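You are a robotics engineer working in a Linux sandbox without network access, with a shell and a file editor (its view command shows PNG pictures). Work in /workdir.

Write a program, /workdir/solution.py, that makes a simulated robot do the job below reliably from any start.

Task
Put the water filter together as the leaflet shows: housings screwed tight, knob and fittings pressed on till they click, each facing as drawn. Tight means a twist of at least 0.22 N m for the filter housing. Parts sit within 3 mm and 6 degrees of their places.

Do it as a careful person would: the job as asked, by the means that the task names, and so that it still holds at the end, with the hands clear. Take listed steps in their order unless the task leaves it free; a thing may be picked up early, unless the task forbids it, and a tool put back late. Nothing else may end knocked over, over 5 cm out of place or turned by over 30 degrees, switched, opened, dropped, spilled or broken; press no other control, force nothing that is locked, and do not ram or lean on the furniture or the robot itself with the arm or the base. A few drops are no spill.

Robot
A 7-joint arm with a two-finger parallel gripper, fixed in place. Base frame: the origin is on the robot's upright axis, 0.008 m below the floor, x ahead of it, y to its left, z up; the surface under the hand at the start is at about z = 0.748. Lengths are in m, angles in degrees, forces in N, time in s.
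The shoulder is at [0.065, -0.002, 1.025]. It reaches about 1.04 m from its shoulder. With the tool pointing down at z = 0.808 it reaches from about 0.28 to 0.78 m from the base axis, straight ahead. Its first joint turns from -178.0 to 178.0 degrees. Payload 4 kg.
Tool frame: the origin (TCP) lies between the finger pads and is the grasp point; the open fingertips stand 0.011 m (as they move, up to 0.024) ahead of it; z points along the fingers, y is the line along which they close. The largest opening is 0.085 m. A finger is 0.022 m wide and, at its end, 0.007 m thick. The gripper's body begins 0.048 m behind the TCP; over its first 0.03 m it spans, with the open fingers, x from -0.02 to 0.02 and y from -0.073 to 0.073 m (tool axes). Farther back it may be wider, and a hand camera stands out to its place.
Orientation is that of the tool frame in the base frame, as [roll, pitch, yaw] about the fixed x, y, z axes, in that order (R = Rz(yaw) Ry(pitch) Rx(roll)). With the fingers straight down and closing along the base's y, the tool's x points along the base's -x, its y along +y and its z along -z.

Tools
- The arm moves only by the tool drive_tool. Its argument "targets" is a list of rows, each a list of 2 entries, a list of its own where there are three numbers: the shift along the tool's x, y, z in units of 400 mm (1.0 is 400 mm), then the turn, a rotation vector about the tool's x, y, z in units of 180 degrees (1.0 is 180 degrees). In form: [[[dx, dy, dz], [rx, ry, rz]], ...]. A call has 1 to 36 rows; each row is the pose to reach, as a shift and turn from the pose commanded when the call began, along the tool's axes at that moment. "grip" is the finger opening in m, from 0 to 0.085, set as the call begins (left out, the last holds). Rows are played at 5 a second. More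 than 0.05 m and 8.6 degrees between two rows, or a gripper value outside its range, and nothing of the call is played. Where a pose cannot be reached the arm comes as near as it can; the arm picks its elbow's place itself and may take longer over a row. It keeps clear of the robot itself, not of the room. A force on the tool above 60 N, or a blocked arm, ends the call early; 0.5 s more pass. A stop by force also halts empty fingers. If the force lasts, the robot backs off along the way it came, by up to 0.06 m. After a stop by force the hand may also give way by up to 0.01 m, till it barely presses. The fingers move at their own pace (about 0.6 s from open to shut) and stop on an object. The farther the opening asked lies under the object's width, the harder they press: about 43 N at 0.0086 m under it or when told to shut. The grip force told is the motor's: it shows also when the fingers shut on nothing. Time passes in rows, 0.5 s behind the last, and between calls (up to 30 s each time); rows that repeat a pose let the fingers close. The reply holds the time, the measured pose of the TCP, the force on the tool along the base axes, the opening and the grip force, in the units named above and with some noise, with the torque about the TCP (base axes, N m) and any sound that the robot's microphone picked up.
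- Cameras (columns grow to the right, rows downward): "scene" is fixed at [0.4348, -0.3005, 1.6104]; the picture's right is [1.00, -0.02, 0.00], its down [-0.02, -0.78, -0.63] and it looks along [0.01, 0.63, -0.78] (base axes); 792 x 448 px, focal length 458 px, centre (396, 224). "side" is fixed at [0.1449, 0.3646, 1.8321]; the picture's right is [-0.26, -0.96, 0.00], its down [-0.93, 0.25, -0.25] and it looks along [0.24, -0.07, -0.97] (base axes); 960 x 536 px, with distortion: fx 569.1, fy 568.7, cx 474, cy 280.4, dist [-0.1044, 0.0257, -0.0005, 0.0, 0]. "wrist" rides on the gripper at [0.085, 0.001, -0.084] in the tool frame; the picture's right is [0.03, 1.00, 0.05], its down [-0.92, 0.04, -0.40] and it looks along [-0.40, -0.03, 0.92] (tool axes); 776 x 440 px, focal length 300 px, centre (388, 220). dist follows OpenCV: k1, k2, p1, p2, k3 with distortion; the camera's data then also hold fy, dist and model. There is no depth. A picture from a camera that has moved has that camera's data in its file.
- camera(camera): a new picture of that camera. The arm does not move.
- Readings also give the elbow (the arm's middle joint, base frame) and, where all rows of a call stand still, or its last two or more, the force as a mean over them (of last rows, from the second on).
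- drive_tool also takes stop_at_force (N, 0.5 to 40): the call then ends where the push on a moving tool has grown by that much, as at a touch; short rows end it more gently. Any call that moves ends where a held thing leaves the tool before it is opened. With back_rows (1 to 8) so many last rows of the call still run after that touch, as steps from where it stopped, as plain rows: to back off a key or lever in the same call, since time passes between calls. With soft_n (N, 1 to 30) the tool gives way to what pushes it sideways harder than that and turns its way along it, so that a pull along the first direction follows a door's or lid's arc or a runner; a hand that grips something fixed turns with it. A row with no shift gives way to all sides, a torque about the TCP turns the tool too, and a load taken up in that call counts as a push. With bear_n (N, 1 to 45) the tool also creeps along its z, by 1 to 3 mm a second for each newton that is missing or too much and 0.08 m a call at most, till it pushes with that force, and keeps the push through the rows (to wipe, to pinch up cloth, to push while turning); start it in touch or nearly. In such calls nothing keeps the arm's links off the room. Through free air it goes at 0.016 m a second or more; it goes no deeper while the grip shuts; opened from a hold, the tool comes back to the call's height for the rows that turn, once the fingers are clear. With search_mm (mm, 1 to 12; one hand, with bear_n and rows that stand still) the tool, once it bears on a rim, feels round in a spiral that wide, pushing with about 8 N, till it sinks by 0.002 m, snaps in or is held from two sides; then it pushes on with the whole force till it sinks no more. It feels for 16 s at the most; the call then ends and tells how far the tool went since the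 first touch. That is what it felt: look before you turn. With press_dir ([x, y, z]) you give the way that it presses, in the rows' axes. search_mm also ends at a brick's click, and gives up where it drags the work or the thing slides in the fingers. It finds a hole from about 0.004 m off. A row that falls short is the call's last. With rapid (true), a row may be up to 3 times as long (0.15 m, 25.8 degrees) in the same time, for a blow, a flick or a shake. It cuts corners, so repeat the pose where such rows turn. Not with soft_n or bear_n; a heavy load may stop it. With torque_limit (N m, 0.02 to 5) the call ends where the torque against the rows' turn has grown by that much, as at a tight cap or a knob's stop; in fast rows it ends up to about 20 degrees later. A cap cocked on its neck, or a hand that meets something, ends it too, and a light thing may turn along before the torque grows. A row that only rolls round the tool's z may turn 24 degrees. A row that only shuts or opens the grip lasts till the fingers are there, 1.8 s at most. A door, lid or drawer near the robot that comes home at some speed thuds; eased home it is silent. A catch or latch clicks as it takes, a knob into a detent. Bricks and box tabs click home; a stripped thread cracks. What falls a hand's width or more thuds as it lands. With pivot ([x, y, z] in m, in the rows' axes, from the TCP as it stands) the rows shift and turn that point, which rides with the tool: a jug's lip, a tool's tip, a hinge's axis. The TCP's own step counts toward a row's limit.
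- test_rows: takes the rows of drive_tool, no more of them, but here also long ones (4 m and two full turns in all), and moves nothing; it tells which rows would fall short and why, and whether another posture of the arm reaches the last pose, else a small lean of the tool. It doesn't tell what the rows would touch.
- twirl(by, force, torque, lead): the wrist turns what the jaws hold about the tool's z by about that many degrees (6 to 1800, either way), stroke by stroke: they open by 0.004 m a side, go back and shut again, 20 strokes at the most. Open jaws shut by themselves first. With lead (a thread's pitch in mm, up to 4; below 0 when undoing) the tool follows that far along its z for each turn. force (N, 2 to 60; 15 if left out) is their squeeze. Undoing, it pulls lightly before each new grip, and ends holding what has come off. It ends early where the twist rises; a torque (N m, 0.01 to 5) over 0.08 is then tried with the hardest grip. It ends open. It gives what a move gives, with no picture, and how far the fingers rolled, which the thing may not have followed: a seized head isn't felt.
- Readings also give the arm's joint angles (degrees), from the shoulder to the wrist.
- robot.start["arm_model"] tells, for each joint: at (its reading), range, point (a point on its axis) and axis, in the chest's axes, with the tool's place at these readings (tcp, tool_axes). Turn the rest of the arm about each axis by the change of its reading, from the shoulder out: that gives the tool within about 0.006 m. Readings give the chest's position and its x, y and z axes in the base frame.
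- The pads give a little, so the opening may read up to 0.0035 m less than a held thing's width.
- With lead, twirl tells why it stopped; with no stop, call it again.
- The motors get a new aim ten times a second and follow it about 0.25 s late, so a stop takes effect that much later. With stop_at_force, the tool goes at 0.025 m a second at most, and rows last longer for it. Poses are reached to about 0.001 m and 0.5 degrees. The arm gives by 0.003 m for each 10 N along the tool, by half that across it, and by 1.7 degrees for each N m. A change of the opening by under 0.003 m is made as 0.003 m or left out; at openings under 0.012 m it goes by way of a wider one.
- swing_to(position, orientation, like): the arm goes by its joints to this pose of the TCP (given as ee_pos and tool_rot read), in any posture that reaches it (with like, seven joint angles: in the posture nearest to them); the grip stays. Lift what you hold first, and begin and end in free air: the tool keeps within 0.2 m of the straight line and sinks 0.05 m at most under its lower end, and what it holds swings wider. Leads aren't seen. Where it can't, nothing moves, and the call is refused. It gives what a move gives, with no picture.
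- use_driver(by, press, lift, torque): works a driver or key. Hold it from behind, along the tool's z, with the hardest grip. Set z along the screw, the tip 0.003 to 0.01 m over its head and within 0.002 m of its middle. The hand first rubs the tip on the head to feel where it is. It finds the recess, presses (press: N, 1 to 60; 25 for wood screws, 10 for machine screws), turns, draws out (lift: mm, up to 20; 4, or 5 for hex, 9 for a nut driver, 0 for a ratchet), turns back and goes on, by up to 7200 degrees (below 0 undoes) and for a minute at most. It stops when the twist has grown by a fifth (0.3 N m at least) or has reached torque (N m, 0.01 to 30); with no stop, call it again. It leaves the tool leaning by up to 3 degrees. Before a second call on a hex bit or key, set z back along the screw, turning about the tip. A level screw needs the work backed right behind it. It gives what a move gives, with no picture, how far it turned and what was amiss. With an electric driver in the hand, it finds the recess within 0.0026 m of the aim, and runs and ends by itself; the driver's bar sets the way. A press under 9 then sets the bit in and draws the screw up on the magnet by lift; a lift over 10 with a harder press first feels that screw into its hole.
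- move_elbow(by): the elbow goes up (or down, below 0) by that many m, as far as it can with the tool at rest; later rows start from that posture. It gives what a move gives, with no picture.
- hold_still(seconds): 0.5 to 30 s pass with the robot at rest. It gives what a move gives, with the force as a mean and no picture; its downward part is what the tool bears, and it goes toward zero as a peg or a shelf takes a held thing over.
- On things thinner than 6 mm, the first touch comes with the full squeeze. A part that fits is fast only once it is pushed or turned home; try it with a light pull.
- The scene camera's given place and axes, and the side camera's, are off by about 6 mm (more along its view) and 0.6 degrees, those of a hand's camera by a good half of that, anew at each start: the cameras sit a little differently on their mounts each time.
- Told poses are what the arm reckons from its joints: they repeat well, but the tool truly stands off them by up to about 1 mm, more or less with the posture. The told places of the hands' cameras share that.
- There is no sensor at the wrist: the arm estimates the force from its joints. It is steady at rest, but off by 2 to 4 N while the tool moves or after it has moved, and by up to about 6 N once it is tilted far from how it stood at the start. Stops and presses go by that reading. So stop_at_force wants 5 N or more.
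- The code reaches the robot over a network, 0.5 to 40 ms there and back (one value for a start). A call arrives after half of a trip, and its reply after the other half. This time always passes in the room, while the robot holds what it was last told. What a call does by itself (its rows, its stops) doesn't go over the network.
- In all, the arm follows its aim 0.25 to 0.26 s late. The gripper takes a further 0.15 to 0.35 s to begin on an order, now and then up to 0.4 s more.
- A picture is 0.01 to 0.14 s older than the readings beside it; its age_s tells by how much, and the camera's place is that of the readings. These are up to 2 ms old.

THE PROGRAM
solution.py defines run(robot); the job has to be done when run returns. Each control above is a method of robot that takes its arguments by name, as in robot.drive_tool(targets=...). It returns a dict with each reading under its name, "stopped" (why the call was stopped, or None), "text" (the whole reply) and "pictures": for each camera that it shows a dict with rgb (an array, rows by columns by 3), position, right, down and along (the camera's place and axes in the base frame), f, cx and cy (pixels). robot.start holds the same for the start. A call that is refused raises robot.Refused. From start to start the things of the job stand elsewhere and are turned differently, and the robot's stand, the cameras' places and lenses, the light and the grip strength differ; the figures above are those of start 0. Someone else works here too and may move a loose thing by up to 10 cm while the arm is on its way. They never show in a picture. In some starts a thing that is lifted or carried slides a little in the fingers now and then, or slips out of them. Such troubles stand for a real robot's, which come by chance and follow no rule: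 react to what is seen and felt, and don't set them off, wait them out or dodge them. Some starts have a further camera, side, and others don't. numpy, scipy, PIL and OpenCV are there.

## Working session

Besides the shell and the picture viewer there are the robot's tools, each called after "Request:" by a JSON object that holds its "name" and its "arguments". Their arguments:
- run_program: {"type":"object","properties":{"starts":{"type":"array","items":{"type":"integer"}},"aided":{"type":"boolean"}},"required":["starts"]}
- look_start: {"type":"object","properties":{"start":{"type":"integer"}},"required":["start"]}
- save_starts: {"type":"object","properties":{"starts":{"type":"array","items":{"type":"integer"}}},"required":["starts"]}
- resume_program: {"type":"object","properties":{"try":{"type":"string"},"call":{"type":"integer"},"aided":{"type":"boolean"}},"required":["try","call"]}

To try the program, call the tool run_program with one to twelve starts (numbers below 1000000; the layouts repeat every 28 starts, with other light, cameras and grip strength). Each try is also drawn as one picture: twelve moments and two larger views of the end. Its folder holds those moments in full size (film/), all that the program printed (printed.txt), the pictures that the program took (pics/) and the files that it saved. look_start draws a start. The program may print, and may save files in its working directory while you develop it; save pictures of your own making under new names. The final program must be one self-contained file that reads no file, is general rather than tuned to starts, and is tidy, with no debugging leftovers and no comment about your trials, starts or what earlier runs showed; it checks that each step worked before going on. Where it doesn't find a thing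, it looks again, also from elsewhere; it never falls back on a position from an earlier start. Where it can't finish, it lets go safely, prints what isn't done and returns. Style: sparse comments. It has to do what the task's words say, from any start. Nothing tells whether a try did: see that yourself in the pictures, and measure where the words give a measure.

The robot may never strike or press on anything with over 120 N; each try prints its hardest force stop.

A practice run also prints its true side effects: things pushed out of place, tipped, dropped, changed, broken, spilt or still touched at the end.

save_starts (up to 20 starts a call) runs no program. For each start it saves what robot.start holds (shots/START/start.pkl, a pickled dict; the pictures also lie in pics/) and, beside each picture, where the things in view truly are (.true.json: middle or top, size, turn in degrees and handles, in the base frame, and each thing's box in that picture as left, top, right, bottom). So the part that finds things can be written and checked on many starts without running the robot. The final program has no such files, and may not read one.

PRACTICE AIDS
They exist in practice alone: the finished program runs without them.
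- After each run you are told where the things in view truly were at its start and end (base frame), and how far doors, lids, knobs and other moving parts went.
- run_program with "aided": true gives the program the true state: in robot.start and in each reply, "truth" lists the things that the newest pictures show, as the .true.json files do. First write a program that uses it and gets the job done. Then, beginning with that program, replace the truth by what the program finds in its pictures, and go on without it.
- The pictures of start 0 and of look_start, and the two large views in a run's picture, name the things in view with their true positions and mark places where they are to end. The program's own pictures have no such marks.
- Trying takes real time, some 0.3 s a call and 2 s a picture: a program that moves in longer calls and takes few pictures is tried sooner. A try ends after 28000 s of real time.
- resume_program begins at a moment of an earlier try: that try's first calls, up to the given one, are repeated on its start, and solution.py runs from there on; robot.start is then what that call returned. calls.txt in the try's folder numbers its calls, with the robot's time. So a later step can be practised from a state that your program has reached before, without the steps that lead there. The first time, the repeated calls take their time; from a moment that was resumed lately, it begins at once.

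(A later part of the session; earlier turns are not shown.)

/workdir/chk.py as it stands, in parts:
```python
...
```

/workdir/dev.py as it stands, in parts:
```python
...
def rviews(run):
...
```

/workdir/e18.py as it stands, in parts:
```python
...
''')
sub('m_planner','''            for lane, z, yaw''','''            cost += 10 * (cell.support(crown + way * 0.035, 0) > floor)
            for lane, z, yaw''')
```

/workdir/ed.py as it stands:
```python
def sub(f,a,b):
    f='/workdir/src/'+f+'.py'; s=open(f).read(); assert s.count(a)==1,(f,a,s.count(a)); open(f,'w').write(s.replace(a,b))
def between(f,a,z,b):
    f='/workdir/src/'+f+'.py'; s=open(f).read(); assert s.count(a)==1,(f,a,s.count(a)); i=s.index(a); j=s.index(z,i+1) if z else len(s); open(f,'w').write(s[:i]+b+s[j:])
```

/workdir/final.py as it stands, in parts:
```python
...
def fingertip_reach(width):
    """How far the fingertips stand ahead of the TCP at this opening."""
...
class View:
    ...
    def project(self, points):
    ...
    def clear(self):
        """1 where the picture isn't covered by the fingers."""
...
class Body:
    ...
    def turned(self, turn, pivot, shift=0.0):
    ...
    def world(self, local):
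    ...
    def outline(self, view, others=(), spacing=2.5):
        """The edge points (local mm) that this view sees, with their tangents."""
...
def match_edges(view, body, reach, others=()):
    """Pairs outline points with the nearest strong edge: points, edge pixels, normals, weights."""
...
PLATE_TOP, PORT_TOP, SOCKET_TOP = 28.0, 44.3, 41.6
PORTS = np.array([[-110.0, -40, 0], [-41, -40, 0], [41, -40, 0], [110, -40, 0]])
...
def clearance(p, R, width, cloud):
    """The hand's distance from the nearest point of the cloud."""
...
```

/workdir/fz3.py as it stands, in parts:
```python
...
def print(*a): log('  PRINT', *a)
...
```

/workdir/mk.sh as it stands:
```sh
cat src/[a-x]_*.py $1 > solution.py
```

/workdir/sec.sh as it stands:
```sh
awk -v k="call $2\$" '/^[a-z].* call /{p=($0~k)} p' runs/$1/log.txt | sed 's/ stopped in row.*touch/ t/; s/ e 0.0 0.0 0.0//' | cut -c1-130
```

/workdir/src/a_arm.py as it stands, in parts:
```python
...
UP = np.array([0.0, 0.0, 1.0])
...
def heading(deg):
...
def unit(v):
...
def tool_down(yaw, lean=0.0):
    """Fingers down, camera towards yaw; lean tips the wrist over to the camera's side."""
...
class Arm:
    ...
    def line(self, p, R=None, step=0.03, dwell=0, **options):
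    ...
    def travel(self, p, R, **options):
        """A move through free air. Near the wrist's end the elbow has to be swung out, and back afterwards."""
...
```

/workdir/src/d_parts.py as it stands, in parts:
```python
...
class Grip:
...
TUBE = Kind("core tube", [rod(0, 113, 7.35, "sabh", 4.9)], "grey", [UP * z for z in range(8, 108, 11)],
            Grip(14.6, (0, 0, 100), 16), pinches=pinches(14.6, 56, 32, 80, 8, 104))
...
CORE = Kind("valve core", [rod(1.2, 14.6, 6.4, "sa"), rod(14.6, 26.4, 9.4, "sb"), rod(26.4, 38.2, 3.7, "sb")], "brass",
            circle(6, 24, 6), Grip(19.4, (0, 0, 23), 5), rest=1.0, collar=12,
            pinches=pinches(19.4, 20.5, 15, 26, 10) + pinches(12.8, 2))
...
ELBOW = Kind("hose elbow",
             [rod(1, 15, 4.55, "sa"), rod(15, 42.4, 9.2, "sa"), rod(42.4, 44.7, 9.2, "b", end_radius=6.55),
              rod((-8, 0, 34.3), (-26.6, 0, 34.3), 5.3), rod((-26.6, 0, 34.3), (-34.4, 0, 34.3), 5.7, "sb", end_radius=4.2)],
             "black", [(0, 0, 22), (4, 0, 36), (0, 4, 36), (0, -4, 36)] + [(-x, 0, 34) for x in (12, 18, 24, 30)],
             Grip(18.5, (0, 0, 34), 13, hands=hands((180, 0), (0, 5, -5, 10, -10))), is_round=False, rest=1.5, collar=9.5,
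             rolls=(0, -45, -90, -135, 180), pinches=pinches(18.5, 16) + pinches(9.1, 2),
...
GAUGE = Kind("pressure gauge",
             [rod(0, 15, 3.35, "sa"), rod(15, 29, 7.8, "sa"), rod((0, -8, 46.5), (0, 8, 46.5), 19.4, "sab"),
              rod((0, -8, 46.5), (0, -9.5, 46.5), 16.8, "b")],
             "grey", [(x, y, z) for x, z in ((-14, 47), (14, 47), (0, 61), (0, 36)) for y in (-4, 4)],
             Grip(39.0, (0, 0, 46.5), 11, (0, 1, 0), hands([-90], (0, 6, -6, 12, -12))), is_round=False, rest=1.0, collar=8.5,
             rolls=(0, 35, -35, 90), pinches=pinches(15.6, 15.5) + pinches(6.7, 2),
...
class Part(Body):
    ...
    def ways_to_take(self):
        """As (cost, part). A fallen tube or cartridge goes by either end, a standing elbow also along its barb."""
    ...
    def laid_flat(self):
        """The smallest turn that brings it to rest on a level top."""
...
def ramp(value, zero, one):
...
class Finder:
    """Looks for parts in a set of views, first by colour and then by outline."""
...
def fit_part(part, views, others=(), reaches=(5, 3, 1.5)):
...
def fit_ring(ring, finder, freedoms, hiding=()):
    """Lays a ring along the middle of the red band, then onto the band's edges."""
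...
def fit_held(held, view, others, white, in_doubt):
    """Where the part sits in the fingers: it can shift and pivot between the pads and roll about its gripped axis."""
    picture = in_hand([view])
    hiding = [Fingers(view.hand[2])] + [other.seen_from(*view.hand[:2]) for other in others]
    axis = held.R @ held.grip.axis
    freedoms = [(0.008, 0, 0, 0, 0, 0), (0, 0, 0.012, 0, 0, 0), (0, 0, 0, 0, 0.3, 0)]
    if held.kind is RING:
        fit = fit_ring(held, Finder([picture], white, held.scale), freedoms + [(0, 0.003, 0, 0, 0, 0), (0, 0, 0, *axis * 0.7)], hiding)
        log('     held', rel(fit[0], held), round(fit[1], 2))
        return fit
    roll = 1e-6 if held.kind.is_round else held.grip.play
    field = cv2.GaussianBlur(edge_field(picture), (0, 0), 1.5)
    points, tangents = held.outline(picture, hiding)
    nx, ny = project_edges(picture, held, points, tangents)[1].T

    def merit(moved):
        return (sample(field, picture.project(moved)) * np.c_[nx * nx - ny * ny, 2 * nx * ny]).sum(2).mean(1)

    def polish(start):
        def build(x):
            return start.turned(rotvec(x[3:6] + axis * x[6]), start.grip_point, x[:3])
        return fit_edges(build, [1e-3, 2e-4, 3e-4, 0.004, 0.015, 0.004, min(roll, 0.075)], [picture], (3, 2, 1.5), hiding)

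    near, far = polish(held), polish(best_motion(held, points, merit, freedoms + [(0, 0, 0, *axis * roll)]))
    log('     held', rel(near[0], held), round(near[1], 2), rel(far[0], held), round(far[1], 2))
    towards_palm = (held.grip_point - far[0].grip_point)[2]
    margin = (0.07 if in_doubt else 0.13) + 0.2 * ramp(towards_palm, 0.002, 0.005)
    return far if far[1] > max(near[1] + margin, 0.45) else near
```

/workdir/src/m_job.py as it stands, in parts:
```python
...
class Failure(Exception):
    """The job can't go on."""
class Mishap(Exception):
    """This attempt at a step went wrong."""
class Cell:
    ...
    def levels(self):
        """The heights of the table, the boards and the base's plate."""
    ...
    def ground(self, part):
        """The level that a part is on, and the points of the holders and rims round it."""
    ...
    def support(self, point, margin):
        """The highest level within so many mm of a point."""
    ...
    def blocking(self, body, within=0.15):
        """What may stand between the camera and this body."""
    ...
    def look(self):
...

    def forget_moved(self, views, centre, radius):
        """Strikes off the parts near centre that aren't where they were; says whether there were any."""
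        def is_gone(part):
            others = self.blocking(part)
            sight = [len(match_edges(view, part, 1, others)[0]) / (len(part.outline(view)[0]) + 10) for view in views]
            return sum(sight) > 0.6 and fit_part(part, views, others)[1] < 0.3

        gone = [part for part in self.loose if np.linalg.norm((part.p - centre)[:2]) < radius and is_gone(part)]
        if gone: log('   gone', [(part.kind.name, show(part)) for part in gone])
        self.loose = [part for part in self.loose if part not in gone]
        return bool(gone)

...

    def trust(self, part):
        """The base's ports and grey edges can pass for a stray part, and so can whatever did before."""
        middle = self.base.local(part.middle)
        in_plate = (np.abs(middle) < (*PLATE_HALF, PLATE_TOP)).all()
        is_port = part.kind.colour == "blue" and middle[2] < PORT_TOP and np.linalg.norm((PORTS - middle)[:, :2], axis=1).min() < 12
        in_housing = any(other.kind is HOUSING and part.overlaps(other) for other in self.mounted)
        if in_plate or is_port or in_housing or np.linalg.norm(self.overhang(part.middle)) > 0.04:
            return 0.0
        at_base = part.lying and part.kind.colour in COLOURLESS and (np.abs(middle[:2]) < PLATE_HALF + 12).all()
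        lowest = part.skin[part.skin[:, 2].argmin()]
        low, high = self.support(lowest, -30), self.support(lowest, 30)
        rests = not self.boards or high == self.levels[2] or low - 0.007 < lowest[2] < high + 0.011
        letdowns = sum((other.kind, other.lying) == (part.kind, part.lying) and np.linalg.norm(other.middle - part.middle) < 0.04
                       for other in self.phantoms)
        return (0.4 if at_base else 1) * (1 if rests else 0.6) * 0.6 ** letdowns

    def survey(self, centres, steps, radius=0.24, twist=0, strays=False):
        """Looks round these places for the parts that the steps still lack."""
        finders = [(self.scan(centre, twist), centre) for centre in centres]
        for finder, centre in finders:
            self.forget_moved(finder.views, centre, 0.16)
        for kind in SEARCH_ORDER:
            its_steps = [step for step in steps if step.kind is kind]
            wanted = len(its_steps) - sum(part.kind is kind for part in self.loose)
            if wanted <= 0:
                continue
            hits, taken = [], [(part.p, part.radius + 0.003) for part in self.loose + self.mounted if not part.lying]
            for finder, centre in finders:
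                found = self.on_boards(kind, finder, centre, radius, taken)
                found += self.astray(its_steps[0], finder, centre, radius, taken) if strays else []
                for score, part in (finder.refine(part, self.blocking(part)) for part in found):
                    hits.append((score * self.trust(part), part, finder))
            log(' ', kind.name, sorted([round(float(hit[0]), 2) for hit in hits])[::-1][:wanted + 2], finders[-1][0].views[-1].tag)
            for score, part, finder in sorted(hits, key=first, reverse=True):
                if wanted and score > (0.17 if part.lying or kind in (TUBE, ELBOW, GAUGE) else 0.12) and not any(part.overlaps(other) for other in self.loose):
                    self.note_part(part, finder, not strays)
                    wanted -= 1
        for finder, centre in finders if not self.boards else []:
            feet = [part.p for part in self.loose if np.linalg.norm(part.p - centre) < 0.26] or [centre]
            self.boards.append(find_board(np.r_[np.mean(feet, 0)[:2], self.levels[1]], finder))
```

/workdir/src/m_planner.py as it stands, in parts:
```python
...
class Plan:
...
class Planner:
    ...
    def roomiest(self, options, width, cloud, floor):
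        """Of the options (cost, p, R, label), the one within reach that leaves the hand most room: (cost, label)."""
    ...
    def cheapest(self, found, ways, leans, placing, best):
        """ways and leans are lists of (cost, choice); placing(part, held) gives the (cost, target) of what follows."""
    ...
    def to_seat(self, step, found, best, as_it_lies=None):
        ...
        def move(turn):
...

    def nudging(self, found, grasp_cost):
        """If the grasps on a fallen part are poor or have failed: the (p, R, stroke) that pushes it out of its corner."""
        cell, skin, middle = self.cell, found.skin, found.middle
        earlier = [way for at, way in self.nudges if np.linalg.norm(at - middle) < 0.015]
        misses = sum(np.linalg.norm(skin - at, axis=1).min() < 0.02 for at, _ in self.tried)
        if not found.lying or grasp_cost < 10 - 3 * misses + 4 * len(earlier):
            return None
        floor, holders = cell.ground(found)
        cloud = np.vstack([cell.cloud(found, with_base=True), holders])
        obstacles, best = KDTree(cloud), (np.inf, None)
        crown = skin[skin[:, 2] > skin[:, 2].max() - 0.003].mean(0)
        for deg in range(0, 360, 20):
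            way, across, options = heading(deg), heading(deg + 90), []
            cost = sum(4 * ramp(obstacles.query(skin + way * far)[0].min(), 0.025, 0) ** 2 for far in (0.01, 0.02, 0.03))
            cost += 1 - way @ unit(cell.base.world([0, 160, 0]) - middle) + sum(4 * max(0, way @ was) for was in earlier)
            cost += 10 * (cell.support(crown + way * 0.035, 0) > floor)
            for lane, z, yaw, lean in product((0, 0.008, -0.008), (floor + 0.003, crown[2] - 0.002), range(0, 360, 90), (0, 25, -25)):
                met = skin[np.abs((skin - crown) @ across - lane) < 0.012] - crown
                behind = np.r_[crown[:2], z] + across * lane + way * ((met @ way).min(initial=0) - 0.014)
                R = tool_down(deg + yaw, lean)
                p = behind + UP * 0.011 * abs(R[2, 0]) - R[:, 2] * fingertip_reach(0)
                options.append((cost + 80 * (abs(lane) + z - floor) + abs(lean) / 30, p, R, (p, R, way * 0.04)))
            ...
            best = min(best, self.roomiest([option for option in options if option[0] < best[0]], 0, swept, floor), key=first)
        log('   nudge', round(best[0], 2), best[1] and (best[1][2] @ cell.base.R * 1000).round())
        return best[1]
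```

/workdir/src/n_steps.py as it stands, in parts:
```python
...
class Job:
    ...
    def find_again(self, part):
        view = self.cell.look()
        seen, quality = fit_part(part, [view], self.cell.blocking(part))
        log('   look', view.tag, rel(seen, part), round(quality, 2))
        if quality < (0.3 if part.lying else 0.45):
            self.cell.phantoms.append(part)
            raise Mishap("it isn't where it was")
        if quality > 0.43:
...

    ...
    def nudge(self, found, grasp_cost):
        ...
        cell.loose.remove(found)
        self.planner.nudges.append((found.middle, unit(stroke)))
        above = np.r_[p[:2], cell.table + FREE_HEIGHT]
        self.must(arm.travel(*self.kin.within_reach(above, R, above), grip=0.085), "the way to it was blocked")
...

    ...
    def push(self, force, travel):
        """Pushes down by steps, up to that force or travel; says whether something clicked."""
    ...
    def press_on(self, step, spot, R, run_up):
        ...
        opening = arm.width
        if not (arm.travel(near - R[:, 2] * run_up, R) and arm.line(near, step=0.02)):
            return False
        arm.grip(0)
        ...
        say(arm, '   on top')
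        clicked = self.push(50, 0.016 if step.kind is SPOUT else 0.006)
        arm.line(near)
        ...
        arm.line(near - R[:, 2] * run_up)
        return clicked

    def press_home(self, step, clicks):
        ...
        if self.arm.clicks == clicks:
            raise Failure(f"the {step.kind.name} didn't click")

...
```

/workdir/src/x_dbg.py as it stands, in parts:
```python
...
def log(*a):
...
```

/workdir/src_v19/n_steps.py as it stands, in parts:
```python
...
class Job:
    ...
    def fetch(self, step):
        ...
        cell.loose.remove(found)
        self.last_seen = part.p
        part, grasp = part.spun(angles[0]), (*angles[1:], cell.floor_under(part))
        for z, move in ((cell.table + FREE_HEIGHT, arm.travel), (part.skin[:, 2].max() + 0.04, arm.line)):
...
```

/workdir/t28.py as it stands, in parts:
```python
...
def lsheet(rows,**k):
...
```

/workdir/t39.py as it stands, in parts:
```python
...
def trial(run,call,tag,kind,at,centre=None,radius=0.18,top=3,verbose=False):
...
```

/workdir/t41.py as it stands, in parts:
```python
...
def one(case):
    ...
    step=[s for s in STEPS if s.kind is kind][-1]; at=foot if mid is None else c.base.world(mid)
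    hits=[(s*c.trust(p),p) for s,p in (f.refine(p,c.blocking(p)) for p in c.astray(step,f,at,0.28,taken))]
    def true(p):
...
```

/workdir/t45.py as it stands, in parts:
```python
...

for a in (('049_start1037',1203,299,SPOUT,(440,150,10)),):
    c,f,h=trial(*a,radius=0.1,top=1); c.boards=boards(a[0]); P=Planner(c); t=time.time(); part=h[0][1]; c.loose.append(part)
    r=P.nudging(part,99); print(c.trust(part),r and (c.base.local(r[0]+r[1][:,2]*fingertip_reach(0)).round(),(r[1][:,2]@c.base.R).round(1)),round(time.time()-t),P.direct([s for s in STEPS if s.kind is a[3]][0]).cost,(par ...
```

```bash
cd /workdir && cat > e19.py <<'E'
from ed import *
between('m_job','''    def forget_moved(''','''        gone = [part''','''    def in_sight(self, part, view):
        """The share of its outline that nothing hides."""
        return len(match_edges(view, part, 1, self.blocking(part))[0]) / (len(part.outline(view)[0]) + 10)

    def forget_moved(self, views, centre, radius):
        """Strikes off the parts near centre that aren't where they were; says whether there were any."""
        def is_gone(part):
            return sum(self.in_sight(part, view) for view in views) > 0.6 and fit_part(part, views, self.blocking(part))[1] < 0.3

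''')
sub('n_steps','''        view = self.cell.look()
        seen, quality = fit_part(part, [view], self.cell.blocking(part))''','''        view = self.cell.look()
        if part.lying and self.cell.in_sight(part, view) < 0.2:
            log('   look', view.tag, 'hidden')
            return part, view
        seen, quality = fit_part(part, [view], self.cell.blocking(part))''')
E
python e19.py; cat > t44.py <<'E'
from t39 import *
c,f,h=trial('049_start1037',710,168,CORE,(73,184,10),radius=0.05,top=1); V=rviews('049_start1037')[0]; p=h[0][1]
print([(round(c.in_sight(p,V[i]),2),V[i].project(p.middle).round()) for i in (168,169,186)])
E
python t44.py; sh mk.sh fz3.py
```

```text
1037 168  core 0.40(55,181,8) 6s
[(0.84, array([390., 220.])), (0.16, array([410., 241.])), (0.24, array([400., 233.]))]
```

Request:
{"name": "run_program", "arguments": {"starts": [1038,1039,1040,1041], "aided": true}}

```text
start 1038: the program ran to its end; ended at 5197 s after 2210 calls; force stops 0; side effects: wf gauge on the floor; picture: runs/050_start1038/film.png
truly, at the start (base frame, m): filter base middle [0.394, 0.419, 0.757], turned -31.0 degrees; sealing ring middle [0.181, 0.798, 0.759], turned 26.0 degrees; core tube middle [0.122, 0.698, 0.807], turned -152.0 degrees; white sediment cartridge middle [0.139, 0.568, 0.802], turned 63.0 degrees; sealing ring middle [0.253, 0.741, 0.759], turned 59.0 degrees; core tube middle [0.192, 0.631, 0.807], turned -128.0 degrees; black carbon cartridge middle [0.043, 0.651, 0.802], turned 178.0 degrees; sealing ring middle [0.317, 0.694, 0.759], turned -152.0 degrees; core tube middle [0.244, 0.576, 0.807], turned 74.0 degrees; orange ceramic cartridge middle [0.179, 0.516, 0.802], turned -39.0 degrees; valve core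 middle [0.655, 0.229, 0.771], turned 52.0 degrees; filter housing middle [0.506, 0.201, 0.809], turned -98.0 degrees; filter housing middle [0.601, 0.128, 0.809], turned 98.0 degrees; filter housing middle [0.657, 0.077, 0.809], turned 76.0 degrees; hose elbow middle [0.646, 0.346, 0.774], turned -38.0 degrees; pressure gauge middle [0.592, 0.279, 0.785], turned -141.0 degrees
truly, at the end (base frame, m): filter base middle [0.394, 0.419, 0.757], turned -31.0 degrees; sealing ring middle [0.481, 0.4, 0.765], turned 114.0 degrees; core tube middle [0.48, 0.4, 0.821], turned -109.0 degrees; white sediment cartridge middle [0.338, 0.487, 0.815], turned 172.0 degrees; sealing ring middle [0.338, 0.487, 0.765], turned -152.0 degrees; core tube middle [0.408, 0.443, 0.821], turned 94.0 degrees; black carbon cartridge middle [0.408, 0.443, 0.815], turned 77.0 degrees; sealing ring middle [0.409, 0.443, 0.765], turned -27.0 degrees; core tube middle [0.337, 0.487, 0.821], turned -97.0 degrees; orange ceramic cartridge middle [0.479, 0.399, 0.815], turned -116.0 degrees; valve core middle [0.408, 0.361, 0.784], turned 22.0 degrees; filter housing middle [0.337, 0.487, 0.827], turned 154.0 degrees; filter housing middle [0.409, 0.443, 0.827], turned -153.0 degrees; filter housing middle [0.48, 0.4, 0.827], turned 140.0 degrees; hose elbow middle [0.265, 0.448, 0.787], turned -32.0 degrees; pressure gauge middle [0.601, 0.16, 0.004], turned 7.0 degrees
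FAILURE the pressure gauge couldn't be put on
FAILURE the spout didn't click

start 1039: the program ran to its end; ended at 2161 s after 1138 calls; force stops 0; side effects: none; picture: runs/050_start1039/film.png
truly, at the start (base frame, m): filter base middle [0.422, 0.435, 0.771], turned -27.0 degrees; sealing ring middle [0.256, 0.798, 0.773], turned 12.0 degrees; core tube middle [0.145, 0.727, 0.82], turned 126.0 degrees; white sediment cartridge middle [0.107, 0.641, 0.815], turned 156.0 degrees; sealing ring middle [0.303, 0.73, 0.773], turned -148.0 degrees; core tube middle [0.214, 0.646, 0.82], turned -49.0 degrees; black carbon cartridge middle [0.106, 0.694, 0.815], turned 45.0 degrees; sealing ring middle [0.342, 0.664, 0.773], turned 35.0 degrees; core tube middle [0.247, 0.585, 0.82], turned 109.0 degrees; orange ceramic cartridge middle [0.196, 0.554, 0.815], turned 4.0 degrees; valve core middle [0.631, 0.201, 0.783], turned 74.0 degrees; filter housing middle [0.522, 0.217, 0.822], turned 70.0 degrees; filter housing middle [0.565, 0.15, 0.822], turned -86.0 degrees; filter housing middle [0.602, 0.081, 0.822], turned -84.0 degrees; hose elbow middle [0.666, 0.323, 0.788], turned -51.0 degrees; pressure gauge middle [0.585, 0.281, 0.796], turned 92.0 degrees
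truly, at the end (base frame, m): filter base middle [0.423, 0.435, 0.771], turned -28.0 degrees; sealing ring middle [0.364, 0.497, 0.779], turned 128.0 degrees; core tube middle [0.508, 0.421, 0.833], turned -40.0 degrees; white sediment cartridge middle [0.364, 0.498, 0.828], turned 8.0 degrees; sealing ring middle [0.508, 0.421, 0.779], turned -111.0 degrees; core tube middle [0.364, 0.498, 0.833], turned 165.0 degrees; black carbon cartridge middle [0.436, 0.46, 0.828], turned -48.0 degrees; sealing ring middle [0.437, 0.459, 0.779], turned 175.0 degrees; core tube middle [0.436, 0.46, 0.833], turned 2.0 degrees; orange ceramic cartridge middle [0.508, 0.421, 0.828], turned -73.0 degrees; valve core middle [0.441, 0.38, 0.798], turned 44.0 degrees; filter housing middle [0.436, 0.459, 0.839], turned 37.0 degrees; filter housing middle [0.364, 0.497, 0.839], turned -69.0 degrees; filter housing middle [0.509, 0.421, 0.839], turned -116.0 degrees; hose elbow middle [0.296, 0.456, 0.801], turned -29.0 degrees; pressure gauge middle [0.368, 0.417, 0.811], turned -28.0 degrees

start 1040: the program ran to its end; ended at 2395 s after 1153 calls; force stops 0; side effects: none; picture: runs/050_start1040/film.png
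truly, at the start (base frame, m): filter base middle [0.402, 0.404, 0.773], turned -67.0 degrees; sealing ring middle [0.259, 0.797, 0.776], turned -163.0 degrees; core tube middle [0.162, 0.704, 0.826], turned -49.0 degrees; white sediment cartridge middle [0.225, 0.512, 0.82], turned -118.0 degrees; sealing ring middle [0.318, 0.731, 0.776], turned -143.0 degrees; core tube middle [0.236, 0.665, 0.826], turned 95.0 degrees; black carbon cartridge middle [0.106, 0.659, 0.82], turned -125.0 degrees; sealing ring middle [0.37, 0.656, 0.776], turned -160.0 degrees; core tube middle [0.255, 0.587, 0.826], turned -25.0 degrees; orange ceramic cartridge middle [0.132, 0.604, 0.82], turned -122.0 degrees; valve core middle [0.66, 0.202, 0.786], turned -133.0 degrees; filter housing middle [0.514, 0.161, 0.827], turned 19.0 degrees; filter housing middle [0.594, 0.105, 0.827], turned 47.0 degrees; filter housing middle [0.658, 0.069, 0.827], turned -43.0 degrees; hose elbow middle [0.692, 0.317, 0.791], turned -46.0 degrees; pressure gauge middle [0.602, 0.248, 0.8], turned -26.0 degrees
truly, at the end (base frame, m): filter base middle [0.402, 0.404, 0.773], turned -68.0 degrees; sealing ring middle [0.429, 0.415, 0.782], turned -119.0 degrees; core tube middle [0.463, 0.335, 0.84], turned 94.0 degrees; white sediment cartridge middle [0.395, 0.496, 0.834], turned 36.0 degrees; sealing ring middle [0.463, 0.335, 0.782], turned -7.0 degrees; core tube middle [0.43, 0.416, 0.84], turned 123.0 degrees; black carbon cartridge middle [0.43, 0.416, 0.834], turned -41.0 degrees; sealing ring middle [0.396, 0.496, 0.782], turned -115.0 degrees; core tube middle [0.396, 0.497, 0.84], turned 118.0 degrees; orange ceramic cartridge middle [0.464, 0.335, 0.834], turned 11.0 degrees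; valve core middle [0.378, 0.347, 0.802], turned 140.0 degrees; filter housing middle [0.463, 0.335, 0.846], turned 74.0 degrees; filter housing middle [0.396, 0.497, 0.846], turned 123.0 degrees; filter housing middle [0.43, 0.416, 0.846], turned 21.0 degrees; hose elbow middle [0.311, 0.509, 0.805], turned -67.0 degrees; pressure gauge middle [0.345, 0.428, 0.816], turned -67.0 degrees

start 1041: the program ran to its end; ended at 5469 s after 2378 calls; force stops 0; side effects: none; picture: runs/050_start1041/film.png
truly, at the start (base frame, m): filter base middle [0.307, 0.503, 0.759], turned -55.0 degrees; sealing ring middle [0.03, 0.829, 0.762], turned 73.0 degrees; core tube middle [-0.014, 0.716, 0.811], turned -92.0 degrees; white sediment cartridge middle [-0.019, 0.625, 0.805], turned 4.0 degrees; sealing ring middle [0.101, 0.79, 0.762], turned 57.0 degrees; core tube middle [0.067, 0.679, 0.811], turned 79.0 degrees; black carbon cartridge middle [0.098, 0.555, 0.805], turned -54.0 degrees; sealing ring middle [0.172, 0.745, 0.762], turned -128.0 degrees; core tube middle [0.098, 0.632, 0.811], turned 96.0 degrees; orange ceramic cartridge middle [-0.06, 0.659, 0.805], turned -115.0 degrees; valve core middle [0.602, 0.296, 0.772], turned 90.0 degrees; filter housing middle [0.447, 0.328, 0.813], turned 3.0 degrees; filter housing middle [0.508, 0.257, 0.813], turned 156.0 degrees; filter housing middle [0.559, 0.194, 0.813], turned -48.0 degrees; hose elbow middle [0.604, 0.441, 0.777], turned -47.0 degrees; pressure gauge middle [0.532, 0.353, 0.786], turned 3.0 degrees
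truly, at the end (base frame, m): filter base middle [0.308, 0.506, 0.759], turned -56.0 degrees; sealing ring middle [0.38, 0.45, 0.768], turned -147.0 degrees; core tube middle [0.38, 0.451, 0.825], turned 28.0 degrees; white sediment cartridge middle [0.284, 0.594, 0.819], turned 68.0 degrees; sealing ring middle [0.332, 0.522, 0.768], turned 129.0 degrees; core tube middle [0.332, 0.522, 0.825], turned -118.0 degrees; black carbon cartridge middle [0.333, 0.522, 0.819], turned 91.0 degrees; sealing ring middle [0.284, 0.593, 0.768], turned -103.0 degrees; core tube middle [0.284, 0.593, 0.825], turned -81.0 degrees; orange ceramic cartridge middle [0.379, 0.451, 0.819], turned 9.0 degrees; valve core middle [0.296, 0.446, 0.788], turned 110.0 degrees; filter housing middle [0.284, 0.594, 0.831], turned -48.0 degrees; filter housing middle [0.332, 0.522, 0.831], turned 124.0 degrees; filter housing middle [0.38, 0.451, 0.831], turned -106.0 degrees; hose elbow middle [0.389, 0.535, 0.758], turned 14.0 degrees; pressure gauge middle [0.248, 0.518, 0.802], turned -56.0 degrees
FAILURE the hose elbow couldn't be put on
```

```bash
cd /workdir && python loc.py 050_start1038 'gauge' 9 | cut -c1-150; python loc.py 050_start1038 'spout' 5 | cut -c1-150; tail -12 runs/050_start1038/log.txt | cut -c1-100; python loc.py 050_start1041 'elbow' 9 | cut -c1-150; grep -c DROP runs/050*/log.txt | tr '\n' ' '
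```

```text
pressure gauge 1568.4 call 796 plan1.27/8 L168=.89 L169=.87 w39.7 !dropped811 
 pre[.14,.14,.13]173 
 pre[.31,.3,.3]185 (175,73,56 t97) plan2.82/56 L186=.2 !was859 
 pre[.17,.14,.11]190 
 pre[.22,.22,.19]202 (154,-3,38 t75) N1.3[-1.40. L207=.33 Nfrom-0.1e 
 pre[.25,.21,.2]223 (301,47,42 t92) plan6.21/-90A L228=.15 !was980 
 pre[.16,.13,.1]232 
 pre[.2,.2,.19]244 (-136,62,15 t0) plan12.64/-12A L249=.25 !was1040 
 pre[.15,.13,.12]253 
 pre[.19,.19,.18]265 (154,-2,38 t76) N2.11[14. L270=.23 !was1100 
spout 4762.1 call 2009 plan0.6/0 L588=.69 L589=.81 w8.4 !dropped2022 
 spo[.13,.09,.07]593 (445,-163,16 t3) plan0.6/0 L594=.22 !was2035 
 spo[.11,.08,.07]598 
 spo[.15,.15,.13]610 (385,-118,16 t4) plan0.6/0 L611=.62 L612=.75 w8.4.
     held -0.1,-0.3,0.1/0.1,-0.2,-0.3 0.73 -0.2,-0.3,0.3/0.1,-0.2,-0.3 0.74
   base 629 [ 0.1 -0.3] 0.0 0.9 [-35.9  35.5]
   down [0. 0.] 41.5 e 0.0 0.0 0.0 F 0.9 1.5 -1.5 w 18.8 46.8 stopped in row 4: touch
     held -0.2,-0.2,-0.1/0.1,-0.0,-0.1 0.75 -0.2,-0.2,-0.2/0.1,-0.1,-0.1 0.74
   base 630 [-0.2 -0. ] -0.0 0.94 [-35.9  35.3]
   down [0.7 0. ] 30.6 e 0.0 0.0 0.0 F 0.5 1.8 -1.3 w 18.8 47.1 stopped in row 5: touch
   square 0.1 0.83
   push 1.2 e -0.1 -0.2 11.0 F -2.0 -4.4 19.8 w 18.8 46.8 heard: snap
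   base 632 [-0.   0.4] -0.1 0.98 [-35.9  38.3]
   check 632 0.2,-0.2,0.0/-0.0,0.5,-0.4 0.81
   truth [-121.9  -40.1] yaw -0.8 tilt 0 [30.6 74.8]
  PRINT The water filter is put together.
hose elbow 2762.9 call 1401 plan2.14/32 L292=.81 L293=.69 w19.5 !dropped1415 
 hos[.09,.08,.07]297 
 hos[.25,.25,.2]309 (-16,105,9 t91) plan12.65/102A N25.97[29. L314=.7 Nfrom-0.1e 
 hos[.19,.19,.13]318 (8,94,9 t91) N14.34[-37.16. L323=.68 Nfrom-0.3e 
 hos[.17,.17,.13]339 
 hos[.27,.27,.13]351 (8,94,9 t90) N18.08[-37.16. L356=.68 Nfrom-0.4e 
 hos[.2,.2,.11]360 (9,95,10 t91) N21.88[-37.16. L365=.69 Nfrom-0.5e 
 hos[.2,.2,.1]369 (9,95,9 t91) N26.0[-37.16. L374=.66 Nfrom-0.1e 
 hos[.19,.19,.1]378 (9,95,9 t91) N30.01[-37.16. L383=.69 Nfrom-0.3e 
 hos[.17,.17,.12]399 
runs/050_start1038/log.txt:8 runs/050_start1039/log.txt:8 runs/050_start1040/log.txt:6 runs/050_start1041/log.txt:8 
```

```bash
cd /workdir && sh sec.sh 050_start1038 2009 | tail -n +16 | grep -v "^   base" | tail -14 | cut -c1-110; cat > t44.py <<'E'
from t38 import *
lsheet([('050_start1041',(8,94,9),(315,316,317,323,356)),('050_start1038',(110,-42,50),(613,614,615,616,631))],r=0.07,size=200)
E
python t44.py
```

```text
  spout [0.15, 0.15, 0.13] 610
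     (669,114,750.1 y143 t4.3)
   direct 0.6
   plan 0.6 (-90, 0, 0) (0, 0, 122) 0 (669,114,750.1 y143 t4.3) 0
   look 611 1.5,-0.6,0.1/-0.5,-0.7,1.3 0.62
   look 612 2.6,0.5,-0.1/-1.1,-0.5,-0.4 0.75
   grip e -0.2 -0.5 -0.6 F 0.4 0.5 -1.4 w 8.4 46.6
     held -0.8,-0.9,0.1/0.3,-0.3,-0.3 0.62 -12.1,-0.4,0.4/0.1,-5.6,-0.3 0.68
     held -0.0,-0.6,0.1/0.3,0.0,0.1 0.65 -37.1,-0.5,-5.6/0.2,-16.6,-0.3 0.7
   down [0. 0.] 29.8 e -0.6 0.6 -0.2 F 0.9 0.1 -2.1 w 8.4 46.5
   push 5.0 e -0.3 0.2 -0.2 F 0.5 0.7 -2.1 w 8.4 46.8
   on top e 0.6 0.1 -0.1 F -0.5 -0.1 -1.7 w 0.0 38.3
   push 17.0 e 0.2 0.1 0.4 F -0.1 0.2 -2.3 w 0.0 37.5
  FAILURE the spout didn't click 2118
```

View /workdir/v/z.png

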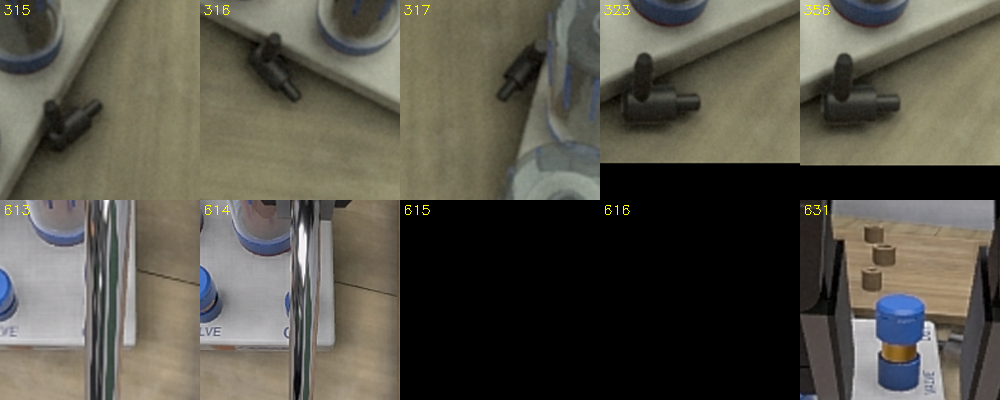

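```bash
cd /workdir && cat > e20.py <<'E'
from ed import *
between('m_planner','''    def nudging(''','''        log('   nudge''','''    def pushes(self, found, deg, floor):
        """Options (cost, p, R) for the shut fingers behind a part, from which they meet it as they go that way."""
        skin, way, across = found.skin, heading(deg), heading(deg + 90)
        crown = skin[skin[:, 2] > skin[:, 2].max() - 0.003].mean(0)
        for lane, z in product(np.linspace(-0.024, 0.024, 7), (floor + 0.003, crown[2] - 0.002)):
            met = skin[np.abs((skin - crown) @ across - lane) < 0.012] - crown
            behind = np.r_[crown[:2], z] + across * lane + way * ((met @ way).min(initial=0) - 0.014)
            for yaw, lean in product(range(0, 360, 90), (0, 12, -12, 28, -28)) if len(met) else []:
                R = tool_down(deg + yaw, lean)
                p = behind + UP * 0.011 * abs(R[2, 0]) - R[:, 2] * fingertip_reach(0)
                if all(clearance(p + way * 0.022 + across * side, R, 0, skin) == 0 for side in (-0.003, 0.003)):
                    yield 80 * (abs(lane) + z - floor) + abs(lean) / 30, p, R

    def nudging(self, found, grasp_cost):
        """If the grasps on a fallen part are poor or have failed: the (p, R, stroke) that pushes it out of its corner."""
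        cell, skin, middle = self.cell, found.skin, found.middle
        earlier = [way for at, way in self.nudges if np.linalg.norm(at - middle) < 0.015]
        misses = sum(np.linalg.norm(skin - at, axis=1).min() < 0.02 for at, _ in self.tried)
        if not found.lying or grasp_cost < 10 - 3 * misses + 4 * len(earlier):
            return None
        floor, holders = cell.ground(found)
        cloud = np.vstack([cell.cloud(found, with_base=True), holders])
        obstacles, best = KDTree(cloud), (np.inf, None)
        for deg in range(0, 360, 20):
            way = heading(deg)
            cost = sum(4 * ramp(obstacles.query(skin + way * far)[0].min(), 0.025, 0) ** 2 for far in (0.01, 0.02, 0.03))
            cost += 1 - way @ unit(cell.base.world([0, 160, 0]) - middle) + sum(4 * max(0, way @ was) for was in earlier)
            cost += 10 * (cell.support(middle + way * 0.035, 0) > floor)
            if cost < best[0]:
                options = [(cost + extra, p, R, (p, R, way * 0.04)) for extra, p, R in self.pushes(found, deg, floor)]
                swept = np.vstack([cloud - way * far for far in np.linspace(0, 0.04, 4)])
                best = min(best, self.roomiest(options, 0, swept, floor), key=first)
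''')
sub('n_steps','''        self.planner.nudges.append((found.middle, unit(stroke)))
''','''        self.planner.tried.clear()
        self.planner.nudges.append((found.middle, unit(stroke)))
''')
sub('n_steps','''            raise Failure(f"the {step.kind.name} didn't click")''','''            self.last_seen = part.p
            raise Mishap("it didn't click")''')
sub('n_steps','''(arm.travel(near - R[:, 2] * run_up, R) and arm.line(near, step=0.02)):
            return False''','''(arm.travel(near - R[:, 2] * run_up, R) and arm.line(near, step=0.02)):
            return''')
sub('n_steps','clicked = self.push(50','self.push(50')
sub('n_steps','''        return clicked
''','')
sub('n_steps','in_sight(part, view) < 0.2:','in_sight(part, view) < 0.3:')
between('m_job','''        lowest = part.skin[part''','''        letdowns''','')
sub('m_job','(1 if rests else 0.6)','(1 if self.can_rest(part) else 0.6)')
sub('m_job','''    def trust(self, part):''','''    def can_rest(self, part):
        """Whether anything known would hold a part up like that."""
        lowest = part.skin[part.skin[:, 2].argmin()]
        low, high = self.support(lowest, -30), self.support(lowest, 30)
        if not self.boards or (high == self.levels[2] and lowest[2] > high - 0.004):
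            return True
        in_collar = np.linalg.norm((self.holders - part.p)[:, :2], axis=1).min(initial=1) < 0.015
        return low - 0.007 < lowest[2] < high + 0.011 and (part.lying or in_collar or not part.kind.collar)

    def trust(self, part, stray):''')
sub('m_job','(1 if self.can_rest(part) else 0.6)','(0.6 if stray and not self.can_rest(part) else 1)')
sub('m_job','self.trust(part)','self.trust(part, strays)')
E
python e20.py; sed -i 's/c.trust(p)/c.trust(p,False)/' t39.py t41.py; sed -i 's/c.trust(part)/c.trust(part,True)/; s/^for a in ((/for a in (("050_start1041",1415,318,ELBOW,(8,94,9)),("046_start1025",594,113,CORE,(251,84,21)),(/' t45.py; python t45.py | cut -c1-200; sh mk.sh
```

```text
1041 318 elbow 0.19(32,83,20) 12s
1.33 43 [14.  3.]   1.2 60 [-1. 10.]   9.73 [-40.   3.   0.]   1.0 (array([69., 84.,  5.]), array([-0. , -0.2, -1. ])) 8 inf [ 0.9 -0.4 -0. ]
1025 113  core 0.25(242,67,24) 7s
1.07 40 [18. -2.]   1.04 58 [15. 13.]   13.24 [ -5. -40.   0.]   1.0 (array([262.,  96.,  20.]), array([-0.2,  0. , -1. ])) 7 inf [-0.5 -0.9  0.2]
1037 299 spout 0.28(466,104,10) 23s
1.02 30 [12. -7.]   1.24 32 [16. 11.]   9.18 [40.  3.  0.]   1.0 (array([414., 134.,  17.]), array([ 0.,  0., -1.])) 1 inf [ 0.3 -0.9 -0. ]
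```

```bash
cd /workdir && python clean.py && python chk.py 1; awk 'length>130 {print NR": "$0}' solution.py; grep -nE "\b(log|say|tru|keep|calls)\(|\.tag|truth|open\(" solution.py
```

```text
2020 lines; longest 159
unused in contains {'margin'}
once: []
651:                        chain([(-32, y, z), (32, y, z), (32, y + 4, z), (-32, y + 4, z), (-32, y, z)], 0)], "", [(0, 0, 0)], Grip())
833:         return [(cells[peak], [parts[n] for n in np.argsort(-scores[:, peak])]) for peak in peaks[np.argsort(-best[peaks])][:count]]
945:     caught = [seated.turned(rotvec(heading(yaw) * np.radians(tilt)), middle, UP * (seated.radius * np.radians(tilt) + lift / 1000))
955:     spread = [0.003, 0.003, 0.004 if free else 0.0007, tilt, tilt, 1e-6 if part.kind.is_round else 0.06, 0.06 if part.lying else 1e-6]
1012:         return fit_ring(held, Finder([picture], white, held.scale), freedoms + [(0, 0.003, 0, 0, 0, 0), (0, 0, 0, *axis * 0.7)], hiding)
1279:         is_port = part.kind.colour == "blue" and middle[2] < PORT_TOP and np.linalg.norm((PORTS - middle)[:, :2], axis=1).min() < 12
1305:                 if wanted and score > (0.17 if part.lying or kind in (TUBE, ELBOW, GAUGE) else 0.12) and not any(part.overlaps(other) for other in self.loose):
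1447:         leans = [(abs(lean - 48) / 14 if found.lying else abs(lean - step.lean) / step.leeway, lean) for lean in range(-56, 57, 8)]
1448:         return self.cheapest(found, (as_it_lies or found).ways_to_take(), leans, lambda _, held: self.seating(step, held, found), best)
1455:             return turn, found.middle, np.r_[(spot - found.middle)[:2], cell.table - found.turned(turn, found.middle).skin[:, 2].min()]
1463:         later = np.array([self.to_seat(step, found, Plan(20.0), found.turned(*move(turn @ found.laid_flat()))).cost for turn in turns])
1468:         leans = [(1.5 + abs(lean) / 20, lean + upright) for lean in range(-48, 49, 12) for upright in ((90, -90) if found.lying else [0])]
729:    logs = 3 * np.log(view.tint) if by_tint else np.log(cv2.GaussianBlur(view.rgb, (0, 0), 0.7) + 20)
758:        red, yellow = np.log(rgb[..., 0] / rgb[..., 1]), np.log(rgb[..., 1] / rgb[..., 2])
901:        votes += facing ** 3 * sample(view.clear, face).min() * np.log(ratio / 1.35)
```

```bash
cd /workdir && cat > e21.py <<'E'
from ed import *
sub('d_parts','''(-32, y, z)], 0)], "", [(0, 0, 0)], Grip())''','''(-32, y, z)], 0)],
             "", [(0, 0, 0)], Grip())''')
sub('d_parts','''        return [(cells[peak], [parts[n] for n in np.argsort(-scores[:, peak])]) for peak in peaks[np.argsort(-best[peaks])][:count]]''','''        peaks = peaks[np.argsort(-best[peaks])][:count]
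        return [(cells[peak], [parts[n] for n in np.argsort(-scores[:, peak])]) for peak in peaks]''')
sub('d_parts','''np.radians(tilt)), middle, UP * (seated''','''np.radians(tilt)), middle,
                            UP * (seated''')
sub('d_parts','''    spread = [0.003, 0.003, 0.004 if free else 0.0007, tilt, tilt, 1e-6 if part.kind.is_round else 0.06, 0.06 if part.lying else 1e-6]''','''    spin, swing = 1e-6 if part.kind.is_round else 0.06, 0.06 if part.lying else 1e-6
    spread = [0.003, 0.003, 0.004 if free else 0.0007, tilt, tilt, spin, swing]''')
sub('d_parts','''        fit = fit_ring(held, Finder([picture], white, held.scale), freedoms + [(0, 0.003, 0, 0, 0, 0), (0, 0, 0, *axis * 0.7)], hiding)''','''        freedoms += [(0, 0.003, 0, 0, 0, 0), (0, 0, 0, *axis * 0.7)]
        fit = fit_ring(held, Finder([picture], white, held.scale), freedoms, hiding)''')
sub('m_job','''        is_port = part.kind.colour == "blue" and middle[2] < PORT_TOP and np.linalg.norm((PORTS - middle)[:, :2], axis=1).min() < 12
''','''        to_port = np.linalg.norm((PORTS - middle)[:, :2], axis=1).min()
        is_port = part.kind.colour == "blue" and middle[2] < PORT_TOP and to_port < 12
''')
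sub('m_job','''                if wanted and score > (0.17 if part.lying or kind in (TUBE, ELBOW, GAUGE) else 0.12) and not any''','''                least = 0.17 if part.lying or kind in (TUBE, ELBOW, GAUGE) else 0.12
                if wanted and score > least and not any''')
sub('m_planner',''', lean) for lean in range(-56, 57, 8)]
        return self.cheapest(found, (as_it_lies or found).ways_to_take(), leans,''',''', lean)
                 for lean in range(-56, 57, 8)]
        ways = (as_it_lies or found).ways_to_take()
        return self.cheapest(found, ways, leans,''')
sub('m_planner','''            return turn, found.middle, np.r_[(spot - found.middle)[:2], cell.table - found.turned(turn, found.middle).skin[:, 2].min()]''','''            lowest = found.turned(turn, found.middle).skin[:, 2].min()
            return turn, found.middle, np.r_[(spot - found.middle)[:2], cell.table - lowest]''')
sub('m_planner','''        later = np.array([self.to_seat(step, found, Plan(20.0), found.turned(*move(turn @ found.laid_flat()))).cost for turn in turns])''','''        at_rest = [found.turned(*move(turn @ found.laid_flat())) for turn in turns]
        later = np.array([self.to_seat(step, found, Plan(20.0), part).cost for part in at_rest])''')
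sub('m_planner',''' for lean in range(-48, 49, 12) for upright''',''' for lean in range(-48, 49, 12)
                 for upright''')
E
python e21.py && python clean.py && python chk.py 1; cp -r src src_v40
```

```text
2032 lines; longest 130
unused in contains {'margin'}
once: []
```

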